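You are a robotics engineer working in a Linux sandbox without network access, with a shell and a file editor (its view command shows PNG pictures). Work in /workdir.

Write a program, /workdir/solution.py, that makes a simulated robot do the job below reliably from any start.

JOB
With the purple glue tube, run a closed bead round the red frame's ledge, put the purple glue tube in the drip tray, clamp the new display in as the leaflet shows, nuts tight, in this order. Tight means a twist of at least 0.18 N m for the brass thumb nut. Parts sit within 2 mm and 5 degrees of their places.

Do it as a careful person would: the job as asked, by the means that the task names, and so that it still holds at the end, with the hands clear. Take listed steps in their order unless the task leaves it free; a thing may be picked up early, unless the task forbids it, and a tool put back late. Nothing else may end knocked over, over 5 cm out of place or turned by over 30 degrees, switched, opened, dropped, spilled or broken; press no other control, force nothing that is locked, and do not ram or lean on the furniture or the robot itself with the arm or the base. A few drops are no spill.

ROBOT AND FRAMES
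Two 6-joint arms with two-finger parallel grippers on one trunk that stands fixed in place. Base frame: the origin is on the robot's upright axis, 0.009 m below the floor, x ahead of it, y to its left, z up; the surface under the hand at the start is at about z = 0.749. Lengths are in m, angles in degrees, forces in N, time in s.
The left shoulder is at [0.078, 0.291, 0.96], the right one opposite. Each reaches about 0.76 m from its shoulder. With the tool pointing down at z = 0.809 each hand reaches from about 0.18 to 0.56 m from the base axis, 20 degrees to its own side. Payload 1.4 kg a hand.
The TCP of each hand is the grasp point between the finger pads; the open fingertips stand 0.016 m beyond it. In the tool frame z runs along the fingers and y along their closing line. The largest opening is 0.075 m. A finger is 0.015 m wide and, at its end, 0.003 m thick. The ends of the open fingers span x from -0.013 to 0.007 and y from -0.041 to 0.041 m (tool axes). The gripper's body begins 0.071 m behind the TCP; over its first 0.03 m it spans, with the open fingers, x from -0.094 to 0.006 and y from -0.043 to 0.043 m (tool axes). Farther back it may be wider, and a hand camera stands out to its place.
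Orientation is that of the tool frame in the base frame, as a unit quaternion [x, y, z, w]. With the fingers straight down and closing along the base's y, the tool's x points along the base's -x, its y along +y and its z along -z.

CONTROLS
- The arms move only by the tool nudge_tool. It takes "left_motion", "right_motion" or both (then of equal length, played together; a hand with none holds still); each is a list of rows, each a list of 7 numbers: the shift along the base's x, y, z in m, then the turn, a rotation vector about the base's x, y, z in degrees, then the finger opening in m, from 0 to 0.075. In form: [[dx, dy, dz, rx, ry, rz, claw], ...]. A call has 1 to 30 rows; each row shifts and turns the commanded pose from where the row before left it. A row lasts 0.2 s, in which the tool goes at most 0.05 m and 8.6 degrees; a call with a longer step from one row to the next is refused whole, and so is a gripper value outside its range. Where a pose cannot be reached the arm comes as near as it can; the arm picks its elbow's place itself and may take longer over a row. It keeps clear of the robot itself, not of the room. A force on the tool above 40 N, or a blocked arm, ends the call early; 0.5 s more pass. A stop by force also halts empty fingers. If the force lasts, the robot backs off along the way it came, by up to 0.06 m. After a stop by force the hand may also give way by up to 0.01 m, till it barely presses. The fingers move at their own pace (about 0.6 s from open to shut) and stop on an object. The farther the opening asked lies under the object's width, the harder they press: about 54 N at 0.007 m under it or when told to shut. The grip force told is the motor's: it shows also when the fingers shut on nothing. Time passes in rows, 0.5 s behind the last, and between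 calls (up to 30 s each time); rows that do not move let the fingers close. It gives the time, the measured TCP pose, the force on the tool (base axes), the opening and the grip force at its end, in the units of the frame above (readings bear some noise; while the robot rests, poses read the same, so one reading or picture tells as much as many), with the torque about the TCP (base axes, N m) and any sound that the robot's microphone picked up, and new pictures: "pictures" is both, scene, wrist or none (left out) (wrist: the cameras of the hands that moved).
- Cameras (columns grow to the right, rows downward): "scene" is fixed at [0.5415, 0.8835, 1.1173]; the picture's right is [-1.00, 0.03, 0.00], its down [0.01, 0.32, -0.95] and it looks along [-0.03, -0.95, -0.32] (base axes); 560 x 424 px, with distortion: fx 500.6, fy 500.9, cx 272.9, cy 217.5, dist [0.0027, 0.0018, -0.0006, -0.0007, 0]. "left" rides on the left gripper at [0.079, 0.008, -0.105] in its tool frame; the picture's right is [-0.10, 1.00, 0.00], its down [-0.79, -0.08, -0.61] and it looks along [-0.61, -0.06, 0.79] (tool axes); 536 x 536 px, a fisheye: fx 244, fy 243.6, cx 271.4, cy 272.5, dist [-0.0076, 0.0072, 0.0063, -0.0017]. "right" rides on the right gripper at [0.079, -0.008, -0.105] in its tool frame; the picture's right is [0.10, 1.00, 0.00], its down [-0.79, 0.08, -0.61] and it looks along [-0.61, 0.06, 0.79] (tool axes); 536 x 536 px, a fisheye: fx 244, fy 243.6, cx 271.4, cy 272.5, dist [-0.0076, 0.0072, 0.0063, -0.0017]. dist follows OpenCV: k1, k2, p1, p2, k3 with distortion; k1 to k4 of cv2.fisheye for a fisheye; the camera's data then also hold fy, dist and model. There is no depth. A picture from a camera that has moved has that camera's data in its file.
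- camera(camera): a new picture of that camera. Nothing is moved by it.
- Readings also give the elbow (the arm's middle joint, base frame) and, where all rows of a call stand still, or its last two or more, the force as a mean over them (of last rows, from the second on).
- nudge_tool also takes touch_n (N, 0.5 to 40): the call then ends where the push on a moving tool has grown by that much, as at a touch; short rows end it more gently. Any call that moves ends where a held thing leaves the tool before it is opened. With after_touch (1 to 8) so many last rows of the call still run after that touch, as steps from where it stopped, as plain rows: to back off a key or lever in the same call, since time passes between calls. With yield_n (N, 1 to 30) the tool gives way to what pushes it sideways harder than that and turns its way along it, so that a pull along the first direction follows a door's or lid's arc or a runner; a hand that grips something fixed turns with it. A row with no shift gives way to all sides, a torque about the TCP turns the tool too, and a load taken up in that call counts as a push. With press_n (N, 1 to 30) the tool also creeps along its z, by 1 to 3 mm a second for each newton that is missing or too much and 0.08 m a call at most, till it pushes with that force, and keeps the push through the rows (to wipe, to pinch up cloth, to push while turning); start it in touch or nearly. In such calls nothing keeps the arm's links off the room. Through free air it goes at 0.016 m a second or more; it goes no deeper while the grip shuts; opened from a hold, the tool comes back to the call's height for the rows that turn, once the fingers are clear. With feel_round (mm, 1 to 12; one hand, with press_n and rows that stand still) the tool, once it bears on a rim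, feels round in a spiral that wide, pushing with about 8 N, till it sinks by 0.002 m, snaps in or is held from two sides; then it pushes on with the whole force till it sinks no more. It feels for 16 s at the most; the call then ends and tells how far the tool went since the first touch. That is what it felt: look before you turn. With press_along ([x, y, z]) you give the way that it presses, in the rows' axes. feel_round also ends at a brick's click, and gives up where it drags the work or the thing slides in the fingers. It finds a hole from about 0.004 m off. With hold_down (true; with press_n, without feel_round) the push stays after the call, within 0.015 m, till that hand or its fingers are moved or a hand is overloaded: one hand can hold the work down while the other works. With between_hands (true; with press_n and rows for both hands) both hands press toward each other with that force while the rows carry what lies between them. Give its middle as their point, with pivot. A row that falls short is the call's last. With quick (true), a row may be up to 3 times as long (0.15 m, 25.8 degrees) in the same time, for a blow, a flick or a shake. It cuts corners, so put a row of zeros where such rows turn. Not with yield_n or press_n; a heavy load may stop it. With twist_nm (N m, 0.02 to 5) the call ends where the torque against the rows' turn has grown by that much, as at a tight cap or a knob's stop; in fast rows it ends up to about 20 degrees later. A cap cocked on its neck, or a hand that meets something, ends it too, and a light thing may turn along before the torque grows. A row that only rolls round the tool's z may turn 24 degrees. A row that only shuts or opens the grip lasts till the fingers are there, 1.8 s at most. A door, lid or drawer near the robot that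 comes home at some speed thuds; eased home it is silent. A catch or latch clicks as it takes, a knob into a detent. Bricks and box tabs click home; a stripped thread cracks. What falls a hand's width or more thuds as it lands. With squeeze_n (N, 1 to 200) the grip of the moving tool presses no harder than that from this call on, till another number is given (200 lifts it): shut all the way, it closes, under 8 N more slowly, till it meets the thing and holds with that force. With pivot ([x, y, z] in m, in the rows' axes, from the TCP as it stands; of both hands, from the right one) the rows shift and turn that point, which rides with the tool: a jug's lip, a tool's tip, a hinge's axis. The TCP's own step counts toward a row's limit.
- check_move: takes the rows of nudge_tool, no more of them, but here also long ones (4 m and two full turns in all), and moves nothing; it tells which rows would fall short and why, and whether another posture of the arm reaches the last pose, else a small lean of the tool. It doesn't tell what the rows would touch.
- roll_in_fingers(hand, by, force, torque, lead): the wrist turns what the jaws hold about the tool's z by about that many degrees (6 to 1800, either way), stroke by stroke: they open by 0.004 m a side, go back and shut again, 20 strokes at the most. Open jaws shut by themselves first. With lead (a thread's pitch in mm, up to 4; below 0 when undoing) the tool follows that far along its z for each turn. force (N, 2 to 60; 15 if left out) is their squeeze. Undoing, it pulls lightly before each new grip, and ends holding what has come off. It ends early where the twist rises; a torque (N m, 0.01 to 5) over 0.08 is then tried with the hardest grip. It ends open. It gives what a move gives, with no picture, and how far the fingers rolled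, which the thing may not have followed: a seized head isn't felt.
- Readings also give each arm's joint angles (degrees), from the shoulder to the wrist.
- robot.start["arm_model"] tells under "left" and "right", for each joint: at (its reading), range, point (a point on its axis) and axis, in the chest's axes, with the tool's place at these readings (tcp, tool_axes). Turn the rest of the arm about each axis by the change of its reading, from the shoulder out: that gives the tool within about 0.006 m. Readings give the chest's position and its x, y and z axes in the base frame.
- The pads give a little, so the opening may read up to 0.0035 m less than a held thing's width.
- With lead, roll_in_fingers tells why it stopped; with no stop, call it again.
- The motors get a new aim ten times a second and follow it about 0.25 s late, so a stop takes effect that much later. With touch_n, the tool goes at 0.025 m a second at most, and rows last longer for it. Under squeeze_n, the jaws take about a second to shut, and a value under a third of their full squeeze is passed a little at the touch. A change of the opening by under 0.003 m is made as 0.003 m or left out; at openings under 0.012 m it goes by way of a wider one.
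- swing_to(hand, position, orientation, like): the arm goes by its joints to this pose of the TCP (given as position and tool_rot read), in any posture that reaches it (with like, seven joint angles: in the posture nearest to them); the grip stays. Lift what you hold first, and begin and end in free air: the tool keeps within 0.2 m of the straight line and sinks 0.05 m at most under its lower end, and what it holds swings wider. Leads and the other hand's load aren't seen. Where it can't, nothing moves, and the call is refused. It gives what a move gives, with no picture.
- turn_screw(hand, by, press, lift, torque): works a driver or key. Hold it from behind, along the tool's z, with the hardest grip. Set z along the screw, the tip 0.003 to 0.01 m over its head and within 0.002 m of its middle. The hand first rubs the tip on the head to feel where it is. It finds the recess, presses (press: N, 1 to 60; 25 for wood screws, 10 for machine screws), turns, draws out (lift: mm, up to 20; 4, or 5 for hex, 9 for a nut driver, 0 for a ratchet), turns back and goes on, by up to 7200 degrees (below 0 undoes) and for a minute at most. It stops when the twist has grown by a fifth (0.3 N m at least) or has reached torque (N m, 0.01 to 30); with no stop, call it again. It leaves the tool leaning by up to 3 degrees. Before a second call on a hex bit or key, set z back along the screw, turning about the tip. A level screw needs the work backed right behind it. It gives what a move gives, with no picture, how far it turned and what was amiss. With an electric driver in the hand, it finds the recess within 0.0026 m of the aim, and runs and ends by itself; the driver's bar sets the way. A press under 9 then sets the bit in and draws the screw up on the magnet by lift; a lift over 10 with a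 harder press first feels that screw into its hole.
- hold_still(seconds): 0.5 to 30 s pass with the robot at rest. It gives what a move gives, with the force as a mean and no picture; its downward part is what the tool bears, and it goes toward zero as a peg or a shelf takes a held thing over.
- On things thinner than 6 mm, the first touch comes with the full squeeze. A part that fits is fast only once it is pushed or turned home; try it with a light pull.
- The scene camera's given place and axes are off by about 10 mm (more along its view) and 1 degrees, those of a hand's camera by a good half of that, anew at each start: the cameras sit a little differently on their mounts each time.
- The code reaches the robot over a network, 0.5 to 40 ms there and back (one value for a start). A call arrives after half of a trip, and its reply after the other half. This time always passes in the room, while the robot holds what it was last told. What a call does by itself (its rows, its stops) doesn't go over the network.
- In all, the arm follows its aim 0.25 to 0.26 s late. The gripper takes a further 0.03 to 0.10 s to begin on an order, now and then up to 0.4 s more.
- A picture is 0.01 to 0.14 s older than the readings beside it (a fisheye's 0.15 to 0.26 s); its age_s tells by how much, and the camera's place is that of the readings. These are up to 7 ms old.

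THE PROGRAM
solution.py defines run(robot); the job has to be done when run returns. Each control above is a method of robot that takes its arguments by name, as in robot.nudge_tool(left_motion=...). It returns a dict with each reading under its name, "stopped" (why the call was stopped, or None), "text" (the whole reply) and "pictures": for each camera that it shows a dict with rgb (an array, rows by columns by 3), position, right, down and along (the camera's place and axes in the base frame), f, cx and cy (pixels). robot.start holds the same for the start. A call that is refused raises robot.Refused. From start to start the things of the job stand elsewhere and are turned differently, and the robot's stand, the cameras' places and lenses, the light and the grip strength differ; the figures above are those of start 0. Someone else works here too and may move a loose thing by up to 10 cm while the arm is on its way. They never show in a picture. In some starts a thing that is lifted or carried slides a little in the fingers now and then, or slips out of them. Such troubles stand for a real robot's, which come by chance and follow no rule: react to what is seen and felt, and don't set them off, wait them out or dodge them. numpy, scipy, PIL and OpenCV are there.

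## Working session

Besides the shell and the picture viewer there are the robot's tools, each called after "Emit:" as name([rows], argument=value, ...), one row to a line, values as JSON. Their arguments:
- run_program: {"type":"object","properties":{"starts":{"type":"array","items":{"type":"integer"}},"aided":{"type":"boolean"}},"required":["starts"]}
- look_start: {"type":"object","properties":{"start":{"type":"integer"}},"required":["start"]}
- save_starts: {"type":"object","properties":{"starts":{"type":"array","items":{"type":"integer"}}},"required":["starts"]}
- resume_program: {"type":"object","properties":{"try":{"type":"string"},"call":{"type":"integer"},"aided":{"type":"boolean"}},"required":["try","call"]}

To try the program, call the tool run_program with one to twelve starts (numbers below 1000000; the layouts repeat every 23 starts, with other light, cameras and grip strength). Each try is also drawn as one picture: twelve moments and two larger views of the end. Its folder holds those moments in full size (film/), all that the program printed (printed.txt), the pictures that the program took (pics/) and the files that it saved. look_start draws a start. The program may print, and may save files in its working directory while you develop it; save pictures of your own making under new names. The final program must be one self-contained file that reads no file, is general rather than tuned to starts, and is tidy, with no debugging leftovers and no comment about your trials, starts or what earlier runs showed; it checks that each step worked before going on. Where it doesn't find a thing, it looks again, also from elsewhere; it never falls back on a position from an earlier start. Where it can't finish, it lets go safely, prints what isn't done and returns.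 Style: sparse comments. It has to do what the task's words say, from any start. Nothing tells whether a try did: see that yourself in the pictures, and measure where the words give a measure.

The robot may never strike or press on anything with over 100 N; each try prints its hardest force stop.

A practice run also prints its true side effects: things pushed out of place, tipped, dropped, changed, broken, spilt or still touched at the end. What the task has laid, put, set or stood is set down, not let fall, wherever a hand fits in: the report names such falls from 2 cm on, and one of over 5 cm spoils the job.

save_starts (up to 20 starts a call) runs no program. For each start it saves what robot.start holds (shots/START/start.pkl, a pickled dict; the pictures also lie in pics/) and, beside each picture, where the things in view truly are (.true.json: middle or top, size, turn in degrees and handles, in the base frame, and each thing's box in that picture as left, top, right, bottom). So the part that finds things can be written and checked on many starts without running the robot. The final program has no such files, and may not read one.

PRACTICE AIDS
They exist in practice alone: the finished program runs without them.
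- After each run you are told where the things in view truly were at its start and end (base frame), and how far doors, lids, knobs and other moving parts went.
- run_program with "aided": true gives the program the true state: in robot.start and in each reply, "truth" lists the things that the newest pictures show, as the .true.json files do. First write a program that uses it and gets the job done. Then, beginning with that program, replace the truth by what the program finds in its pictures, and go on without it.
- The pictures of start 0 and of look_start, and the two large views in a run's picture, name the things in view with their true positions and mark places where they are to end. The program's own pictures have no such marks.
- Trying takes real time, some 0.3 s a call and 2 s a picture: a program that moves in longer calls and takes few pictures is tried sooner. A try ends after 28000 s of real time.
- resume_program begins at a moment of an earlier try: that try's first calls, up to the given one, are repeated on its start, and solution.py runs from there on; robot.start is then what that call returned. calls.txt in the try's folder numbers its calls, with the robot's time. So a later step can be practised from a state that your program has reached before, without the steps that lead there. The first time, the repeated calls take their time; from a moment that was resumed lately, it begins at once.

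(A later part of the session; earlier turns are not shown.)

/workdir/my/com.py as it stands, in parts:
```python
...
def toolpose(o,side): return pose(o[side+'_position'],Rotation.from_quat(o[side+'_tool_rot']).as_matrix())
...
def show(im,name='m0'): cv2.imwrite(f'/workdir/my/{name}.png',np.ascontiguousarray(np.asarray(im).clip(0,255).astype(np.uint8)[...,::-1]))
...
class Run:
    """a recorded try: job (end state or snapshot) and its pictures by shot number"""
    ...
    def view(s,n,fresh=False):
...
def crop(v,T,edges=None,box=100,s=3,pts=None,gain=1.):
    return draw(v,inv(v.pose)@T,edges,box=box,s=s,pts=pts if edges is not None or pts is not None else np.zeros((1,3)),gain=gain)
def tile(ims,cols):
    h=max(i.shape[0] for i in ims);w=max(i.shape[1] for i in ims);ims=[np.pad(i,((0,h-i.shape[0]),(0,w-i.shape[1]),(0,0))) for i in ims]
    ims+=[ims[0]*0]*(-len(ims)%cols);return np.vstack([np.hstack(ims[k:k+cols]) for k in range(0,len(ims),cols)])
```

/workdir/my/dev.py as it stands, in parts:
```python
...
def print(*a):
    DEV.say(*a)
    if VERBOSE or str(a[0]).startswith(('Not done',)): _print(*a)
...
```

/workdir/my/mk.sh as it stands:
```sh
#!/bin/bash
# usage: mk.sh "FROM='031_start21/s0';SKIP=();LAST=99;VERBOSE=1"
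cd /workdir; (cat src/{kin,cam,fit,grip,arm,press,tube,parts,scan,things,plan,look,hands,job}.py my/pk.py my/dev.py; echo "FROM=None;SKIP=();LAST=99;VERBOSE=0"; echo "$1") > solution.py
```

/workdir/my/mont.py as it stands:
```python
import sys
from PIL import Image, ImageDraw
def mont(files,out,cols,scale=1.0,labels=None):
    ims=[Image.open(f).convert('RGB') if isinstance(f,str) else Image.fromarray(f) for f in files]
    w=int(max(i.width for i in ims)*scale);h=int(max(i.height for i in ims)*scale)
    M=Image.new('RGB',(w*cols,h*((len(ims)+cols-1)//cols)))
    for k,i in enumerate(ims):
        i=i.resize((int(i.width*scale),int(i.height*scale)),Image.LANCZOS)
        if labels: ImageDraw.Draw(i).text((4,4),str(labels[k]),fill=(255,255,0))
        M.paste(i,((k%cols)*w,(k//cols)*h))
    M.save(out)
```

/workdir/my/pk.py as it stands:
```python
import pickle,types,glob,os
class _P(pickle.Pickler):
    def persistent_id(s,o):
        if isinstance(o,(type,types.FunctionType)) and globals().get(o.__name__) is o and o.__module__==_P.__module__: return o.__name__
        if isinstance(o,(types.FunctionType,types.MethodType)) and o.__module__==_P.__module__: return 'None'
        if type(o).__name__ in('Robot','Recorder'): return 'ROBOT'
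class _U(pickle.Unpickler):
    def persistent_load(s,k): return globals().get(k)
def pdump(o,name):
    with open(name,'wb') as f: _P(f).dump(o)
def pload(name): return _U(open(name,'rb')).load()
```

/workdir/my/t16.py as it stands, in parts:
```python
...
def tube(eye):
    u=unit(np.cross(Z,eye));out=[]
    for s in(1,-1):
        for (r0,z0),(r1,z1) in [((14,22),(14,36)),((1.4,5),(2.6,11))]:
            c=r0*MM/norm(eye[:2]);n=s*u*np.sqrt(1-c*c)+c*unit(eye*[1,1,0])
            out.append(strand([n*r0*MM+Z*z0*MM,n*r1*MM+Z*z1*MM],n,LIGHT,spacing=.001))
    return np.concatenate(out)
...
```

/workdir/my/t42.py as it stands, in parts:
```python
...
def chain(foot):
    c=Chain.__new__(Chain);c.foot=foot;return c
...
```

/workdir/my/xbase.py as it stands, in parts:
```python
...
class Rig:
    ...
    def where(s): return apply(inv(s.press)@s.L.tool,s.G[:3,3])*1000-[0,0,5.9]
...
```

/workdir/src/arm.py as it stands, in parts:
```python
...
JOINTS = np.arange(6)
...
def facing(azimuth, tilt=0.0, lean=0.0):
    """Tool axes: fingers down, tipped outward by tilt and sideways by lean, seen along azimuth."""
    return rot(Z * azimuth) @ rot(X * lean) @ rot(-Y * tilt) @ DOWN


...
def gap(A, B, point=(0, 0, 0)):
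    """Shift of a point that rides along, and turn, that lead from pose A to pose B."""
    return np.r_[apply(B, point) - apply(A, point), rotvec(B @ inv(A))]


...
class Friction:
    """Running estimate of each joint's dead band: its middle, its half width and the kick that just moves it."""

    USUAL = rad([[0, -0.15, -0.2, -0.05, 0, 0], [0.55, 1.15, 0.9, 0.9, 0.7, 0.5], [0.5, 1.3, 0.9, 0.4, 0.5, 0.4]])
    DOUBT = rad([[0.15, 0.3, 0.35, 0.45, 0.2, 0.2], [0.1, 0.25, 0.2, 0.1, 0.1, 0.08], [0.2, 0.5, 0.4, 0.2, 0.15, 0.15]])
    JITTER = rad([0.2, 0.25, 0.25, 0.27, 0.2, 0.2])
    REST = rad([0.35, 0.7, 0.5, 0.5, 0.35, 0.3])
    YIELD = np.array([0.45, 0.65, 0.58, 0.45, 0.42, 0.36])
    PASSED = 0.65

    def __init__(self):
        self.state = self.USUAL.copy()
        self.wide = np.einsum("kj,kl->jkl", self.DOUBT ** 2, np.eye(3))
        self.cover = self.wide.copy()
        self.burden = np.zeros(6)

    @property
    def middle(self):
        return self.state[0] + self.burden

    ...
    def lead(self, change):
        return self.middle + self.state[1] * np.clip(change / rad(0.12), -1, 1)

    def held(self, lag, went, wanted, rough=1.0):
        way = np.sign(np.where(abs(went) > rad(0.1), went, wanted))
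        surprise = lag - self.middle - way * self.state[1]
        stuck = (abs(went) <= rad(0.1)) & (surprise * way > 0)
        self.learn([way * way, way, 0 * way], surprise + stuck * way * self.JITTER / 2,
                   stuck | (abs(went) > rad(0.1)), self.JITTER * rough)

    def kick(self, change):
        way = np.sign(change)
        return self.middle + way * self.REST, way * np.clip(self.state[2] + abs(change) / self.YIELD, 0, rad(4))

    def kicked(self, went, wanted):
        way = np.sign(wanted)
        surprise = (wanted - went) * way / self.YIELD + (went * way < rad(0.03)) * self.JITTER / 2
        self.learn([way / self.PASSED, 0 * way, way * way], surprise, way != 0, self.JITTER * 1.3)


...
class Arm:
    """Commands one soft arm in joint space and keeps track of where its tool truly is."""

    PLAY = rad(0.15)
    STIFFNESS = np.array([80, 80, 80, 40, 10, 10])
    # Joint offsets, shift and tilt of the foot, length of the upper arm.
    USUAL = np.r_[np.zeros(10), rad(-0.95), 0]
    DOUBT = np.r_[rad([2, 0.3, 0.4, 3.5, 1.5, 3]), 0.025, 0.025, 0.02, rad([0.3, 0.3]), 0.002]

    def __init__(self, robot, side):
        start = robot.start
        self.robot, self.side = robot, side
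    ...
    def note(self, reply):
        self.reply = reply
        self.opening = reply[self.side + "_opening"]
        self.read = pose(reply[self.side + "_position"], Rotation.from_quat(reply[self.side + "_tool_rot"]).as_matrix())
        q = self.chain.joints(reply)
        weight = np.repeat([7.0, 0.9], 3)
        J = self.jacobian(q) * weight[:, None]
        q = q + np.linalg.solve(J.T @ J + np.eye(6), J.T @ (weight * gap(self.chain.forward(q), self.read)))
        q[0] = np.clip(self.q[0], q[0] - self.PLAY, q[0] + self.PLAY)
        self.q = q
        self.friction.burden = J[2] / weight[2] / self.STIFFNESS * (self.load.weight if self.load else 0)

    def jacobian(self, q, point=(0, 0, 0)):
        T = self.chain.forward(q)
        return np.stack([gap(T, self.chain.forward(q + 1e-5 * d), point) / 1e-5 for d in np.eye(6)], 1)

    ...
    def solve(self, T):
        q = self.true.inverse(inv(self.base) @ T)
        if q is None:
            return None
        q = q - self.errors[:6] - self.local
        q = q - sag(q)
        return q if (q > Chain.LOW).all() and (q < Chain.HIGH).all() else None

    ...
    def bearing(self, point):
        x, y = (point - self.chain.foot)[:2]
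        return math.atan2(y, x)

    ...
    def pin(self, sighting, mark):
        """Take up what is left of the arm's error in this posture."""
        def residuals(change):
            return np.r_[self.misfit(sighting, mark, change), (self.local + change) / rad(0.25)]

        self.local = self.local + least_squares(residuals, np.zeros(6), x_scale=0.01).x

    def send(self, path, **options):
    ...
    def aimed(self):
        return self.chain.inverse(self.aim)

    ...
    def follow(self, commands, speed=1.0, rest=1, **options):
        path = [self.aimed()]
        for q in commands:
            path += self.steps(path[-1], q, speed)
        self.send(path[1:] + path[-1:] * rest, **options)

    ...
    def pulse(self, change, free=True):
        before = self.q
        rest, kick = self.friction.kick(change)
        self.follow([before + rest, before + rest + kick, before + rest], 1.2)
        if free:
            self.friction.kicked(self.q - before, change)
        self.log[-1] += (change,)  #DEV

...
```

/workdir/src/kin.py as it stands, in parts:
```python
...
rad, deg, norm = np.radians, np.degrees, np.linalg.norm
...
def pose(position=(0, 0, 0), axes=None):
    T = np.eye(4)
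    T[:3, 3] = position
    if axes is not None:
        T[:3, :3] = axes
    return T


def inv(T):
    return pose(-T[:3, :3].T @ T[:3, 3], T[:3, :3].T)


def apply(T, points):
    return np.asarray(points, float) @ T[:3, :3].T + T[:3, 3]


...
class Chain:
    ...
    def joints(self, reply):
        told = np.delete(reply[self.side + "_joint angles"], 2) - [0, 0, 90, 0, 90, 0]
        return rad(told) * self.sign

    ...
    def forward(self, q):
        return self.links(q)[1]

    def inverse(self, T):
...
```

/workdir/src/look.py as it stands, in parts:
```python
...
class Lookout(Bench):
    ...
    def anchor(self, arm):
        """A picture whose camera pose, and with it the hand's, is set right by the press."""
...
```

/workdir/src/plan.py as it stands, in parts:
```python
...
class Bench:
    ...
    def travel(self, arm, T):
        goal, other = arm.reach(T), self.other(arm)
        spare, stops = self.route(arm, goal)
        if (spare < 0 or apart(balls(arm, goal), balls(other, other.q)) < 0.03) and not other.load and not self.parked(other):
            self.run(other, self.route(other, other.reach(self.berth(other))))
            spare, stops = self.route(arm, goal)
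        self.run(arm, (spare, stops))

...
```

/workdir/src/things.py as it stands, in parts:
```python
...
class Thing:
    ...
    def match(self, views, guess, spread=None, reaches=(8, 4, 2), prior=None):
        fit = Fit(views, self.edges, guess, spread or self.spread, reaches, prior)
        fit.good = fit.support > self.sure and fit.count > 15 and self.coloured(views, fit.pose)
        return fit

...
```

Emit:
run_program(starts=[21,16], aided=true)

```text
start 21: the program ran to its end; ended at 290 s after 259 calls; force stops 0; side effects: dp glue is still touched; picture: runs/032_start21/film.png
truly, at the start (base frame, m): purple glue tube middle [0.571, -0.009, 0.827], turned -19.0 degrees; red frame middle [0.411, 0.048, 0.754], turned -179.0 degrees; drip top [0.555, 0.175, 0.742], turned -73.0 degrees; new display middle [0.298, 0.295, 0.752], turned 179.0 degrees; rubber press pad middle [0.403, 0.293, 0.755], turned -91.0 degrees; clear press plate middle [0.541, -0.16, 0.768], turned 13.0 degrees; brass thumb nut middle [0.346, -0.326, 0.745], turned 74.0 degrees; brass thumb nut middle [0.286, -0.042, 0.745], turned 67.0 degrees; brass thumb nut middle [0.272, -0.234, 0.745], turned 43.0 degrees; brass thumb nut middle [0.314, 0.129, 0.745], turned 165.0 degrees; clamp rest middle [0.443, -0.187, 0.745], turned -93.0 degrees; display rest middle [0.348, 0.294, 0.745], turned -91.0 degrees; drip tray middle [0.555, 0.175, 0.747], turned -73.0 degrees; glue stand middle [0.571, -0.009, 0.769], turned -109.0 degrees; teal mister middle [0.448, -0.417, 0.793], turned -89.0 degrees; blue swab tube middle [0.548, -0.4, 0.779], turned -89.0 degrees
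truly, at the end (base frame, m): purple glue tube middle [0.411, 0.126, 0.834], turned -76.0 degrees; red frame middle [0.411, 0.048, 0.754], turned -179.0 degrees; drip top [0.555, 0.175, 0.742], turned -73.0 degrees; new display middle [0.298, 0.295, 0.752], turned 179.0 degrees; rubber press pad middle [0.403, 0.293, 0.755], turned -91.0 degrees; clear press plate middle [0.541, -0.16, 0.768], turned 13.0 degrees; brass thumb nut middle [0.346, -0.326, 0.745], turned 74.0 degrees; brass thumb nut middle [0.286, -0.042, 0.745], turned 67.0 degrees; brass thumb nut middle [0.272, -0.234, 0.745], turned 43.0 degrees; brass thumb nut middle [0.314, 0.129, 0.745], turned 165.0 degrees; clamp rest middle [0.443, -0.187, 0.745], turned -93.0 degrees; drip tray middle [0.555, 0.175, 0.747], turned -73.0 degrees; glue stand middle [0.571, -0.009, 0.769], turned -109.0 degrees; display rest middle [0.348, 0.294, 0.745], turned -91.0 degrees; leaflet middle [0.775, 0.076, 0.871], turned -97.0 degrees; teal mister middle [0.448, -0.417, 0.793], turned -89.0 degrees
Not done: the bead of glue
0:95.6 1:290.3 pics 75 cpu 23

start 16: the program ran to its end; ended at 194 s after 116 calls; force stops 0; side effects: none; picture: runs/032_start16/film.png
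truly, at the start (base frame, m): purple glue tube middle [0.556, -0.089, 0.828], turned -22.0 degrees; red frame middle [0.392, 0.015, 0.754], turned 175.0 degrees; drip top [0.592, 0.101, 0.743], turned -109.0 degrees; new display middle [0.347, 0.254, 0.752], turned -176.0 degrees; rubber press pad middle [0.452, 0.261, 0.756], turned -86.0 degrees; clear press plate middle [0.397, -0.209, 0.769], turned -99.0 degrees; brass thumb nut middle [0.308, -0.059, 0.749], turned -27.0 degrees; brass thumb nut middle [0.338, -0.347, 0.746], turned 145.0 degrees; brass thumb nut middle [0.586, -0.194, 0.746], turned 139.0 degrees; brass thumb nut middle [0.278, -0.181, 0.752], turned 30.0 degrees; clamp rest middle [0.343, -0.201, 0.745], turned -99.0 degrees; display rest middle [0.397, 0.258, 0.745], turned -86.0 degrees; glue stand middle [0.556, -0.089, 0.77], turned -112.0 degrees; teal mister middle [0.378, -0.451, 0.793], turned -95.0 degrees; blue swab tube middle [0.479, -0.445, 0.78], turned -95.0 degrees; drip tray middle [0.592, 0.101, 0.748], turned -109.0 degrees
truly, at the end (base frame, m): purple glue tube middle [0.587, 0.127, 0.764], turned -115.0 degrees; red frame middle [0.392, 0.015, 0.754], turned 175.0 degrees; drip top [0.595, 0.099, 0.743], turned -110.0 degrees; new display middle [0.347, 0.254, 0.752], turned -176.0 degrees; rubber press pad middle [0.452, 0.261, 0.756], turned -86.0 degrees; clear press plate middle [0.397, -0.209, 0.769], turned -99.0 degrees; brass thumb nut middle [0.308, -0.059, 0.749], turned -27.0 degrees; brass thumb nut middle [0.338, -0.347, 0.746], turned 145.0 degrees; brass thumb nut middle [0.586, -0.194, 0.746], turned 139.0 degrees; brass thumb nut middle [0.278, -0.181, 0.752], turned 30.0 degrees; drip tray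 middle [0.595, 0.099, 0.748], turned -110.0 degrees; glue stand middle [0.556, -0.088, 0.77], turned -112.0 degrees; leaflet middle [0.781, 0.008, 0.871], turned -94.0 degrees; teal mister middle [0.378, -0.451, 0.793], turned -95.0 degrees; yellow lens brush middle [0.361, -0.53, 0.791], turned -95.0 degrees; cleaning caddy middle [0.251, -0.519, 0.756], turned -95.0 degrees
Not done: the glue tube into the drip tray
0:93.1 2:193.7 pics 24 cpu 19
```

```bash
cd /workdir; grep -v " spot " runs/032_start16/detail.txt | cut -c1-200; grep -v " spot " runs/032_start21/detail.txt | cut -c1-170 | head -60
```

```text
[18] == step 0 finding the things True 93.1 cpu 14
[18] choose glue tube left cost 24.7 q [-42.  53. -16.  -2.  18. -13.]
[19] refit glue tube 88 0.87 True d [-0.2  0.1 -0.1  0.3  0.4 -2.7] at [175.5 -89.2   0.4  -0.7  -0.  163.1] col  ERR [ 2.4  0.2 -1.1]
[20] refit glue tube 51 0.56 True d [ 2.8 -0.3 -0.9 -0.3  0.7 -2.8] at [178.3 -89.2  -0.5   0.1   0.6 160.3] col  ERR [ 6.1  0.7 -2. ]
[20] refit glue tube 132 0.68 True d [-2.9  2.7 -6.8  0.5 -0.7 -1. ] at [175.1 -86.8  -7.3  -0.6  -0.3 159.3] col  ERR [ 2.   2.3 -8.8]
[21] refit glue tube 50 0.49 True d [ 7.2  1.9 -0.2  2.  -0.6  3.5] at [182.  -84.2  -7.4  -0.6  -3.3 162.8] col  ERR [ 8.5  2.1 -9. ]
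[21] gripped glue tube 0.0241 0.4
[21] tray cost 5.8 [ -0.  -74.2  12.7] [ -6.  67.  15. -65. -68.  99.]
[22] refit drip tray 92 0.84 True d [-1.6 -4.7  0.1 -0.4  0.2 -0.8] at [191.3 100.  -10.9  -1.8  -1.4  75.7] col  ERR [-0.8 -3.1  0.1]
[22]    >> heard: thud
[24] Setback: the glue tube is not lying in the drip tray.
[24] Setback: no hand can get at the glue tube.
[24] == step 2 the glue tube into the drip tray False 193.7 cpu 19
[24] Not done: the glue tube into the drip tray
[18] == step 0 finding the things True 95.6 cpu 15
[18] choose glue tube left cost 22.1 q [-33.  46.  -4.  -7.   6.  -3.]
[19] refit glue tube 94 0.93 True d [-0.  -1.3  0.2 -0.2 -0.6  8. ] at [159.8 -61.    0.8  -0.8   0.2 163. ] col  ERR [ 0.1 -0.9  0.3]
[20] refit glue tube 63 0.68 True d [-0.6  0.3  0.1 -0.5  0.2 -0.7] at [159.1 -60.7   0.9  -0.7   1.  162.2] col  ERR [-0.3  0.1  0.4]
[20] refit glue tube 156 0.80 True d [ 0.8 -0.3  0.1  0.1 -0.2 -1.4] at [159.9 -60.9   1.1  -1.    0.8 160.9] col  ERR [ 0.2 -0.2  0.5]
[21] refit glue tube 53 0.54 True d [ 3.1  4.3 -0.   0.6 -0.2 11. ] at [162.9 -56.5   1.   -1.2  -0.2 171.9] col  ERR [2.8 3.2 0.5]
[21] gripped glue tube 0.0240 0.1
[22] anchor left 409 0.90 [-0.8 -0.7  0.2]
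[23] anchor right 533 0.90 [-1.3  1.2  0.1]
[23] measure glue tube 205 0.78 True d [-3.  -3.8  1.  -5.7  1.4 -1.3] at [28.9 67.9 40.5 -7.7  1.5 98.8] col  ERR [-0.1  1.5 -0.5]
[23] frame 416 0.99 [-0. -0.  0.]
[24] anchor left 396 0.92 [0.2 0.5 0.1]
[25] anchor right 512 0.89 [ 0.1 -0.  -0.1]
[25] measure glue tube 221 0.83 True d [ 0.1 -0.1 -0.  -0.1 -0.3 -0.2] at [32.3 71.4 14.9 -5.4 -4.4 99.7] col  ERR [-0.1  1.  -0. ]
[25] frame 402 0.99 [-0. -0.  0.]
[26] anchor left 395 0.92 [ 0.5  1.3 -0.6]
[27] anchor right 505 0.89 [ 0.3 -0.   0.1]
[27] measure glue tube 228 0.86 True d [ 0.1  0.1  0.   0.1 -0.1 -0.4] at [32.4 72.9  7.3 -5.2 -4.2 98.9] col  ERR [-0.7  1.6  0.4]
[27] frame 393 0.98 [-0.1 -0.  -0.2]
[27] align [-0.3 -1.1  0.7  0.   0.   0.2]
[28] anchor left 392 0.91 [-0.  -0.1  0. ]
[29] anchor right 502 0.88 [-0.1 -0.  -0. ]
[29] measure glue tube 224 0.85 True d [ 0.   0.1 -0.   0.1  0.  -0.4] at [32.2 71.9  7.7 -5.4 -4.1 98.2] col  ERR [-0.9  0.8 -0.2]
[29] frame 392 0.98 [-0.1 -0.  -0.3]
[29] align [-0.1 -0.4  0.2  0.1  0.   0.3]
[29] dose 0 22.6 0.0165
[30] anchor left 401 0.93 [-1.5 -2.6  0. ]
[31] anchor right 514 0.90 [-0.  0. -0.]
[31] measure glue tube 217 0.82 True d [ 0.1 -0.3  0.  -0.1 -0.2 -0.5] at [27.3 70.9  7.9 -4.4 -3.9 98.3] col  ERR [-0.8  1.2  0.1]
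[31] frame 391 0.98 [-0.1 -0.  -0.4]
[31] align [ 0.8  3.6 -0.1 -0.1 -0.   0.3]
[32] anchor left 392 0.90 [-0.1 -0.4 -0. ]
[33] anchor right 514 0.89 [0. 0. 0.]
[33] measure glue tube 217 0.82 True d [ 0.   0.1  0.   0.  -0.1 -0.4] at [28.6 74.4  7.7 -4.2 -3.9 98.5] col  ERR [-0.4  1.5 -0.1]
[33] frame 398 0.99 [-0.2 -0.  -0.4]
[33] align [-0.  -0.2  0.2 -0.2 -0.1  0.3]
[33] dose 1 20.9 0.0168
[34] anchor left 393 0.91 [ 0.8  2.1 -0.2]
[35] anchor right 517 0.90 [ 0. -0. -0.]
[35] measure glue tube 221 0.83 True d [-0.   0.1  0.   0.1  0.  -0.3] at [25.3 77.5  7.7 -3.5 -2.2 99.3] col  ERR [-0.9  1.5  0. ]
[35] frame 394 0.98 [-0.2 -0.  -0.4]
[35] align [-0.9 -3.3  0.2  0.2 -0.3  0.1]
[36] anchor left 387 0.89 [-1.2 -2.2  0.1]
[37] anchor right 511 0.89 [-0.1 -0.   0. ]
[37] measure glue tube 215 0.81 True d [ 0.1 -0.  -0.1  0.1 -0.1 -0.3] at [22.8 72.3  7.6 -3.5 -2.4 98.2] col  ERR [-0.4  1.2 -0. ]
[37] frame 388 0.98 [-0.2 -0.  -0.4]
[37] align [ 0.6  2.4  0.3  0.2 -0.3  0.3]
[38] anchor left 395 0.91 [1.6 3.  0.2]
[39] anchor right 514 0.89 [ 0. -0.  0.]
[39] measure glue tube 222 0.83 True d [-0.1  0.   0.1 -0.   0.1 -0.2] at [26.3 78.1  8.  -3.8 -2.4 98.6] col  ERR [-0.2  1.2  0.4]
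[39] frame 391 0.98 [-0.1 -0.  -0.4]
[39] align [-1.5 -3.8 -0.2  0.2 -0.2  0.3]
[40] anchor left 390 0.90 [-1.6 -3.1  0. ]
[41] anchor right 511 0.89 [0. 0. 0.]
[41] measure glue tube 215 0.80 True d [ 0.2 -0.3 -0.1 -0.1 -0.1 -0.2] at [21.9 70.5  7.9 -3.7 -2.1 97.6] col  ERR [-0.2  0.8  0.2]
[41] frame 386 0.98 [-0.1 -0.  -0.4]
[41] align [ 1.1  4.4 -0.   0.3 -0.3  0.5]
[42] anchor left 392 0.90 [ 2.1  4.  -0. ]
[43] anchor right 513 0.89 [ 0.  -0.1 -0. ]
[43] measure glue tube 220 0.83 True d [-0.1  0.3  0.1  0.2  0.1 -0.2] at [25.6 78.3  7.9 -3.5 -2.2 98.6] col  ERR [-0.6  1.5  0.3]
```

View /workdir/runs/032_start16/film.png

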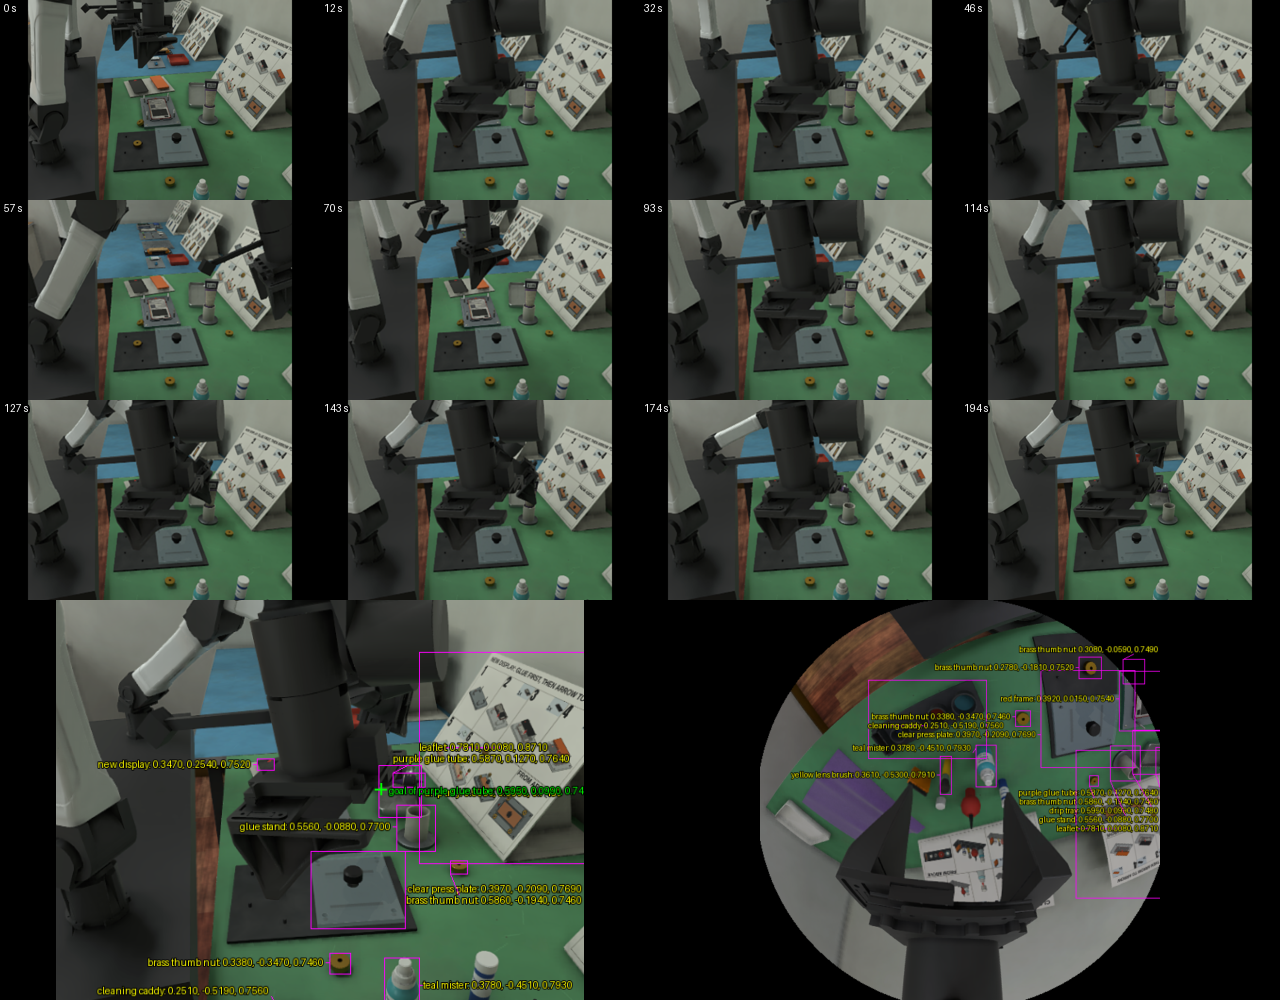

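```bash
cd /workdir/my; cat > j0.py <<'E'
from com import *
R=Run(sys.argv[1]);j=R.job;a=j.arms[int(sys.argv[2])];a.local=a.local*0;lo,hi=map(int,sys.argv[3:5]);n=0;acc=[]
def raw(r):
    T=toolpose(r,a.side);q=a.chain.joints(r);w=np.repeat([7.0,.9],3);J=a.jacobian(q)*w[:,None]
    return q+np.linalg.solve(J.T@J+np.eye(6),J.T@(w*gap(a.chain.forward(q),T)))
for l in a.log:
    if isinstance(l[0],str):
        n=l[4]
        if lo<=n<=hi and len(l)>7:
            t=a.solve(l[7]@inv(a.mount));print(n,' '.join(acc[-7:]),'| true-raw %.2f  filt-raw %.2f'%(deg(t[0]-q[0]),deg(l[1][0]-q[0])),deg(t-q)[1:])
        acc=[]
    else:
        p=q if 'q' in dir() else None;q=raw(l[2])
        if p is not None: acc.append(('%+.2f'%deg(q[0]-p[0]))+('(%+.2f)'%deg(l[4][0]) if len(l)>4 and l[4][0] else ''))
E
python3 j0.py 032_start21 0 22 80
```

```text
22 -0.40(-0.21) +0.13 +0.01 +0.19 -0.01 +24.14 -0.25 | true-raw -0.01  filt-raw 0.10 [-0.02 -0.01 -0.11  0.04 -0.01]
24 -3.20 | true-raw 0.11  filt-raw 0.12 [-0.04 -0.02  0.09  0.13 -0.02]
26 +0.12 +0.35(+0.41) -0.04 | true-raw 0.06  filt-raw -0.11 [ 0.02  0.03  0.05  0.07 -0.11]
28 +0.03 | true-raw 0.03  filt-raw -0.14 [ 0.03  0.01  0.07  0.   -0.09]
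30 +0.07 +0.01 -0.12 -0.42(-0.23) | true-raw -0.10  filt-raw 0.15 [ 0.01  0.01  0.09  0.03 -0.03]
32 +1.11(+0.50) -0.62(-0.36) | true-raw -0.15  filt-raw 0.15 [ 0.04 -0.01  0.06  0.02 -0.07]
34 +0.02 -0.03 +0.65(+0.42) +0.28(+0.20) | true-raw -0.14  filt-raw -0.14 [ 0.04  0.02  0.08  0.05 -0.03]
36 -0.77(-0.45) | true-raw -0.19  filt-raw 0.15 [ 0.02  0.05  0.05  0.02 -0.06]
38 +0.49(+0.39) +0.33(+0.23) | true-raw -0.02  filt-raw -0.15 [ 0.02  0.    0.09  0.04 -0.04]
40 -0.92(-0.57) | true-raw -0.20  filt-raw 0.15 [ 0.01  0.02  0.05 -0.01 -0.06]
42 +0.84(+0.60) | true-raw 0.11  filt-raw -0.15 [ 0.    0.01  0.1   0.06 -0.02]
44 -1.11(-0.62) | true-raw -0.21  filt-raw 0.15 [ 0.01  0.03  0.07 -0.06 -0.05]
46 +0.42 | true-raw -0.23  filt-raw -0.14 [ 0.04  0.05 -0.06 -0.03  0.02]
48 -0.40 | true-raw 0.13  filt-raw 0.14 [-0.05  0.02  0.06  0.05 -0.05]
50 +0.29 -0.20 -0.00 | true-raw 0.06  filt-raw 0.05 [ 0.05  0.    0.1  -0.01  0.04]
52 +0.07 -0.03 -0.03 | true-raw 0.03  filt-raw 0.04 [ 0.09  0.02 -0.08 -0.02 -0.02]
54 -0.07 -0.00 +0.02 | true-raw 0.08  filt-raw 0.08 [ 0.03  0.05  0.08  0.03 -0.05]
56 +0.02 -0.02 +0.16 +0.03 | true-raw -0.11  filt-raw -0.10 [-0.05  0.1   0.02  0.04 -0.02]
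58 -0.02 +0.02 +0.41(+0.33) | true-raw 0.08  filt-raw -0.15 [-0.03  0.11  0.04 -0.08  0.  ]
60 -0.46(-0.18) | true-raw -0.02  filt-raw 0.12 [-0.03  0.09  0.01 -0.01 -0.03]
62 +0.43(+0.22) -0.02 | true-raw -0.01  filt-raw -0.13 [-0.03  0.11 -0.04 -0.   -0.03]
64 -0.04 -0.04 -0.57(-0.51) -0.04 +0.00 | true-raw -0.18  filt-raw 0.15 [-0.01  0.08  0.07 -0.02 -0.  ]
66 +0.84(+0.43) -0.01 | true-raw 0.12  filt-raw -0.14 [-0.02  0.1  -0.01 -0.02  0.02]
68 -1.11(-0.64) | true-raw -0.21  filt-raw 0.15 [-0.    0.1  -0.03 -0.1  -0.  ]
70 +0.71(+0.77) +0.30(+0.36) | true-raw -0.00  filt-raw -0.15 [-0.02  0.1  -0.03  0.   -0.06]
72 -0.69(-0.45) | true-raw -0.18  filt-raw 0.15 [-0.01  0.11 -0.03 -0.06 -0.03]
74 +0.78(+0.38) | true-raw 0.02  filt-raw -0.15 [-0.04  0.08  0.04  0.01 -0.06]
```

```bash
cd /workdir; python3 - <<'E'
p='my/dev.py';s=open(p).read()
s=s.replace("""    try:
        for k,""","""    try:
        if 'EXP' in globals(): return EXP(job)
        for k,""")
open(p,'w').write(s)
E
cat > my/call.sh <<'E'
#!/bin/bash
# call.sh RUN K : call number at the end of step K
t=$(grep "== step $2 " /workdir/runs/$1/detail.txt | awk '{print $(NF-2)}'); grep -n "" /workdir/runs/$1/calls.txt | awk -v t=$t '{for(i=1;i<=NF;i++) if($i ~ /^[0-9]+\.[0-9]+$/ && ($i-t)^2<0.3){print substr($0,1,90);break}}'
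E
chmod +x my/call.sh; head -3 runs/032_start21/calls.txt | cut -c1-150; my/call.sh 032_start21 0;  my/call.sh 032_start16 0
cat > my/x1.py <<'E'
def EXP(j):
    a=j.arms[0]
    T=pose(apply(j.press.pose,Z*.09),facing(a.bearing(j.press.centre),rad(30)))
    j.travel(a,T);j.anchor(a);c=a.aimed();c[0]=a.q[0];c0=c[0]
    for d in [.1]*14+[-.1]*22+[.2]*12+[-.4]*8+[.6]*6:
        c[0]+=rad(d);a.follow([c.copy()],rest=1);loc=a.local;j.anchor(a);t=a.q[0]+a.local[0];a.local=loc
        q=a.chain.inverse(a.read)
        print('X %.2f raw %.2f true %.2f  diff %.2f'%(deg(c[0]-c0),deg(q[0]-c0),deg(t-c0),deg(t-q[0])))
E
my/mk.sh "FROM='032_start21/s0'
$(cat my/x1.py)"
```

```text
1 3.6 s nudge_tool
2 7.1 s nudge_tool
3 8.8 s nudge_tool
62:62 95.6 s nudge_tool
60:60 93.1 s nudge_tool
```

Emit:
resume_program(try="032_start21", call=62)

```text
start 21: the program ran to its end; ended at 223 s after 189 calls; force stops 0; side effects: none; picture: runs/033_start21/film.png
truly, at the start (base frame, m): purple glue tube middle [0.571, -0.009, 0.827], turned -19.0 degrees; red frame middle [0.411, 0.048, 0.754], turned -179.0 degrees; drip top [0.555, 0.175, 0.742], turned -73.0 degrees; new display middle [0.298, 0.295, 0.752], turned 179.0 degrees; rubber press pad middle [0.403, 0.293, 0.755], turned -91.0 degrees; clear press plate middle [0.541, -0.16, 0.768], turned 13.0 degrees; brass thumb nut middle [0.346, -0.326, 0.745], turned 74.0 degrees; brass thumb nut middle [0.286, -0.042, 0.745], turned 67.0 degrees; brass thumb nut middle [0.272, -0.234, 0.745], turned 43.0 degrees; brass thumb nut middle [0.314, 0.129, 0.745], turned 165.0 degrees; clamp rest middle [0.443, -0.187, 0.745], turned -93.0 degrees; display rest middle [0.348, 0.294, 0.745], turned -91.0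 degrees; drip tray middle [0.555, 0.175, 0.747], turned -73.0 degrees; glue stand middle [0.571, -0.009, 0.769], turned -109.0 degrees; teal mister middle [0.448, -0.417, 0.793], turned -89.0 degrees; blue swab tube middle [0.548, -0.4, 0.779], turned -89.0 degrees
truly, at the end (base frame, m): purple glue tube middle [0.571, -0.009, 0.827], turned -19.0 degrees; red frame middle [0.411, 0.048, 0.754], turned -179.0 degrees; drip top [0.555, 0.175, 0.742], turned -73.0 degrees; new display middle [0.298, 0.295, 0.752], turned 179.0 degrees; rubber press pad middle [0.403, 0.293, 0.755], turned -91.0 degrees; clear press plate middle [0.541, -0.16, 0.768], turned 13.0 degrees; brass thumb nut middle [0.346, -0.326, 0.745], turned 74.0 degrees; brass thumb nut middle [0.286, -0.042, 0.745], turned 67.0 degrees; brass thumb nut middle [0.272, -0.234, 0.745], turned 43.0 degrees; brass thumb nut middle [0.314, 0.129, 0.745], turned 165.0 degrees; glue stand middle [0.571, -0.009, 0.769], turned -109.0 degrees; drip tray middle [0.555, 0.175, 0.747], turned -73.0 degrees; yellow lens brush middle [0.439, -0.497, 0.791], turned -89.0 degrees; cleaning caddy middle [0.329, -0.499, 0.755], turned -89.0 degrees; clamp rest middle [0.443, -0.187, 0.745], turned -93.0 degrees; teal mister middle [0.448, -0.417, 0.793], turned -89.0 degrees
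 pics 81 cpu 3
```

```bash
cd /workdir; grep " X " runs/033_start21/detail.txt | awk '{printf "%s %s %s | ", $3,$5,$9; if(NR%5==0) print ""}'
```

```text
0.10 0.10 -0.09 | 0.20 0.10 -0.09 | 0.30 0.17 -0.16 | 0.40 0.18 -0.17 | 0.50 0.18 -0.18 | 
0.60 0.21 -0.21 | 0.70 0.22 -0.22 | 0.80 0.21 -0.17 | 0.90 0.37 -0.18 | 1.00 0.49 -0.20 | 
1.10 0.67 -0.20 | 1.20 0.73 -0.22 | 1.30 0.73 -0.21 | 1.40 0.69 -0.19 | 1.30 0.69 -0.19 | 
1.20 0.73 -0.22 | 1.10 0.73 -0.21 | 1.00 0.73 -0.22 | 0.90 0.70 -0.17 | 0.80 0.62 -0.11 | 
0.70 0.60 -0.09 | 0.60 0.60 -0.09 | 0.50 0.50 0.01 | 0.40 0.50 0.01 | 0.30 0.43 0.08 | 
0.20 0.41 0.10 | 0.10 0.35 0.16 | 0.00 0.33 0.18 | -0.10 0.32 0.19 | -0.20 0.22 0.12 | 
-0.30 0.22 0.13 | -0.40 0.03 0.12 | -0.50 -0.22 0.15 | -0.60 -0.22 0.16 | -0.70 -0.26 0.17 | 
-0.80 -0.46 0.17 | -0.60 -0.42 0.13 | -0.40 -0.32 0.03 | -0.20 -0.28 -0.02 | 0.00 -0.15 -0.14 | 
0.20 -0.10 -0.19 | 0.40 -0.09 -0.20 | 0.60 -0.00 -0.20 | 0.80 0.25 -0.17 | 1.00 0.56 -0.22 | 
1.20 0.70 -0.25 | 1.40 0.86 -0.27 | 1.60 1.12 -0.22 | 1.20 1.08 -0.18 | 0.80 0.85 0.04 | 
0.40 0.73 0.16 | 0.00 0.49 0.13 | -0.40 -0.05 0.16 | -0.80 -0.38 0.17 | -1.20 -0.86 0.15 | 
-1.60 -1.15 0.17 | -1.00 -0.99 0.01 | -0.40 -0.78 -0.19 | 0.20 -0.31 -0.22 | 0.80 0.27 -0.20 | 
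1.40 0.89 -0.23 | 2.00 1.37 -0.14 | 
```

```bash
cd /workdir; python3 - <<'E'
p='src/arm.py';s=open(p).read()
s=s.replace("""        way = np.sign(change)
        return self.middle + way * self.REST, way * np.clip(self.state[2] + abs(change) / self.YIELD, 0, rad(4))
""","""        way = np.sign(change) * self.KICKED
        rest = np.where(self.KICKED, self.middle + way * self.REST, change + self.lead(change))
        return rest, way * np.clip(self.state[2] + abs(change) / self.YIELD, 0, rad(4))
""")
s=s.replace("""    PASSED = 0.65
""","""    PASSED = 0.65
    # A kick would fling the arm across the free play of its first joint.
    KICKED = JOINTS > 0
""")
s=s.replace("""            self.friction.kicked(self.q - before, change)
""","""            went, kicked = self.q - before, Friction.KICKED
            self.friction.kicked(went, change * kicked)
            self.friction.held(self.aimed() - self.q, went * ~kicked, change * ~kicked, 0.6)
""")
s=s.replace("""        self.local = self.local + least_squares(residuals, np.zeros(6), x_scale=0.01).x
""","""        change = least_squares(residuals, np.zeros(6), x_scale=0.01).x
        slack = (JOINTS == 0) * (np.clip(self.q[0] + change[0], *self.play) - self.q[0])
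        self.q, self.local = self.q + slack, self.local + change - slack
""")
s=s.replace("""        q[0] = np.clip(self.q[0], q[0] - self.PLAY, q[0] + self.PLAY)
""","""        self.play = q[0] - self.PLAY, q[0] + self.PLAY
        q[0] = np.clip(self.q[0], *self.play)
""")
s=s.replace("PLAY = rad(0.15)","PLAY = rad(0.16)").replace("[0.55, 1.15, 0.9, 0.9, 0.7, 0.5]","[0.6, 1.15, 0.9, 0.9, 0.7, 0.5]")
open(p,'w').write(s)
E
cd my; cat > t50.py <<'E'
from com import *
ims=[]
for s in (21,16):
    R=Run(f'032_start{s}');j=Run(f'032_start{s}','s0').job;V=[R.view(n) for n in (19,20,21)]
    th=j.tube;f=th.match(V[:1],th.pose,(4,4,1,1,1,20))
    ims+=[crop(v,f.pose,th.edges,330,1) for v in V]
show(tile(ims,3))
for l in R.job.arms[0].log[-22:]:
    if not isinstance(l[0],str): print(len(l[0]),l[1],l[2]['clock'],l[2]['left_opening'],l[2]['left_finger_force'],l[2]['left_position'])
E
python3 t50.py
```

```text
4 0.075 147.0 0.0751 0.1 [0.5627, -0.0939, 0.8476]
4 0.075 148.3 0.0751 0.0 [0.562, -0.0934, 0.8466]
10 0 150.8 0.0381 0.0 [0.5618, -0.0937, 0.8467]
2 0 151.7 0.0241 0.4 [0.562, -0.0936, 0.8468]
18 0 155.8 0.0196 7.1 [0.5599, -0.0893, 0.9068]
5 0 157.9 0.0196 7.1 [0.5581, -0.0869, 0.9353]
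30 0 164.6 0.0196 7.1 [0.5902, 0.0933, 0.9231]
6 0 166.3 0.0196 6.7 [0.5721, 0.1105, 0.9358]
10 0 168.8 0.0196 7.3 [0.5707, 0.1069, 0.8218]
10 0 172.3 0.0196 7.4 [0.5686, 0.1026, 0.789]
4 0 173.7 0.0196 7.3 [0.5686, 0.1026, 0.7886]
4 0 175.0 0.0196 6.7 [0.5685, 0.1025, 0.7887]
4 0 176.3 0.0196 6.4 [0.5684, 0.1022, 0.7885]
4 0 177.6 0.0196 6.2 [0.5683, 0.102, 0.7886]
4 0 178.9 0.0196 7.0 [0.5685, 0.103, 0.7885]
3 0.0336 180.1 0.0333 0.1 [0.5695, 0.102, 0.7953]
11 0.0336 182.8 0.0337 0.8 [0.5665, 0.1026, 0.8451]
18 0.0336 187.0 0.0337 0.1 [0.5802, 0.0895, 0.9017]
20 0.0336 192.7 0.0337 0.1 [0.5591, 0.056, 0.902]
```

View /workdir/my/m0.png

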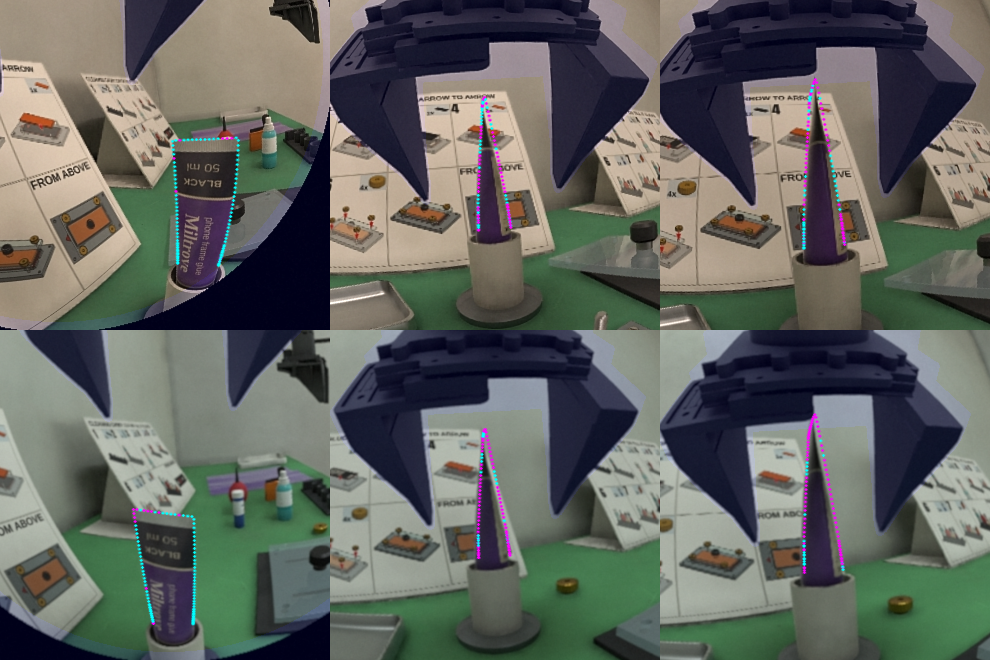

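```bash
cd /workdir/my; cat > t50.py <<'E'
from com import *
R=Run(f'032_start16');j=R.job;V=[R.view(n) for n in (22,23,24)]
ims=[crop(V[0],V[0].load,j.tube.edges,330,1)]+[crop(v,j.tube.pose,j.tube.edges,165,2) for v in V[1:]]
show(tile(ims,3));print(apply(inv(j.tray.pose),j.tube.centre)*1000, (inv(j.tray.pose)@j.tube.pose)[:3,:3],(inv(j.tray.pose)@V[0].tool)[:3,:3])
E
python3 t50.py; grep -n -i thud ../runs/032_start16/calls.txt
```

```text
[-626.22 -326.68   -3.69] [[ 0.59 -0.   -0.81]
 [-0.75 -0.38 -0.54]
 [-0.31  0.92 -0.23]] [[ 0.58 -0.01 -0.82]
 [-0.79 -0.24 -0.56]
 [-0.19  0.97 -0.15]]
```

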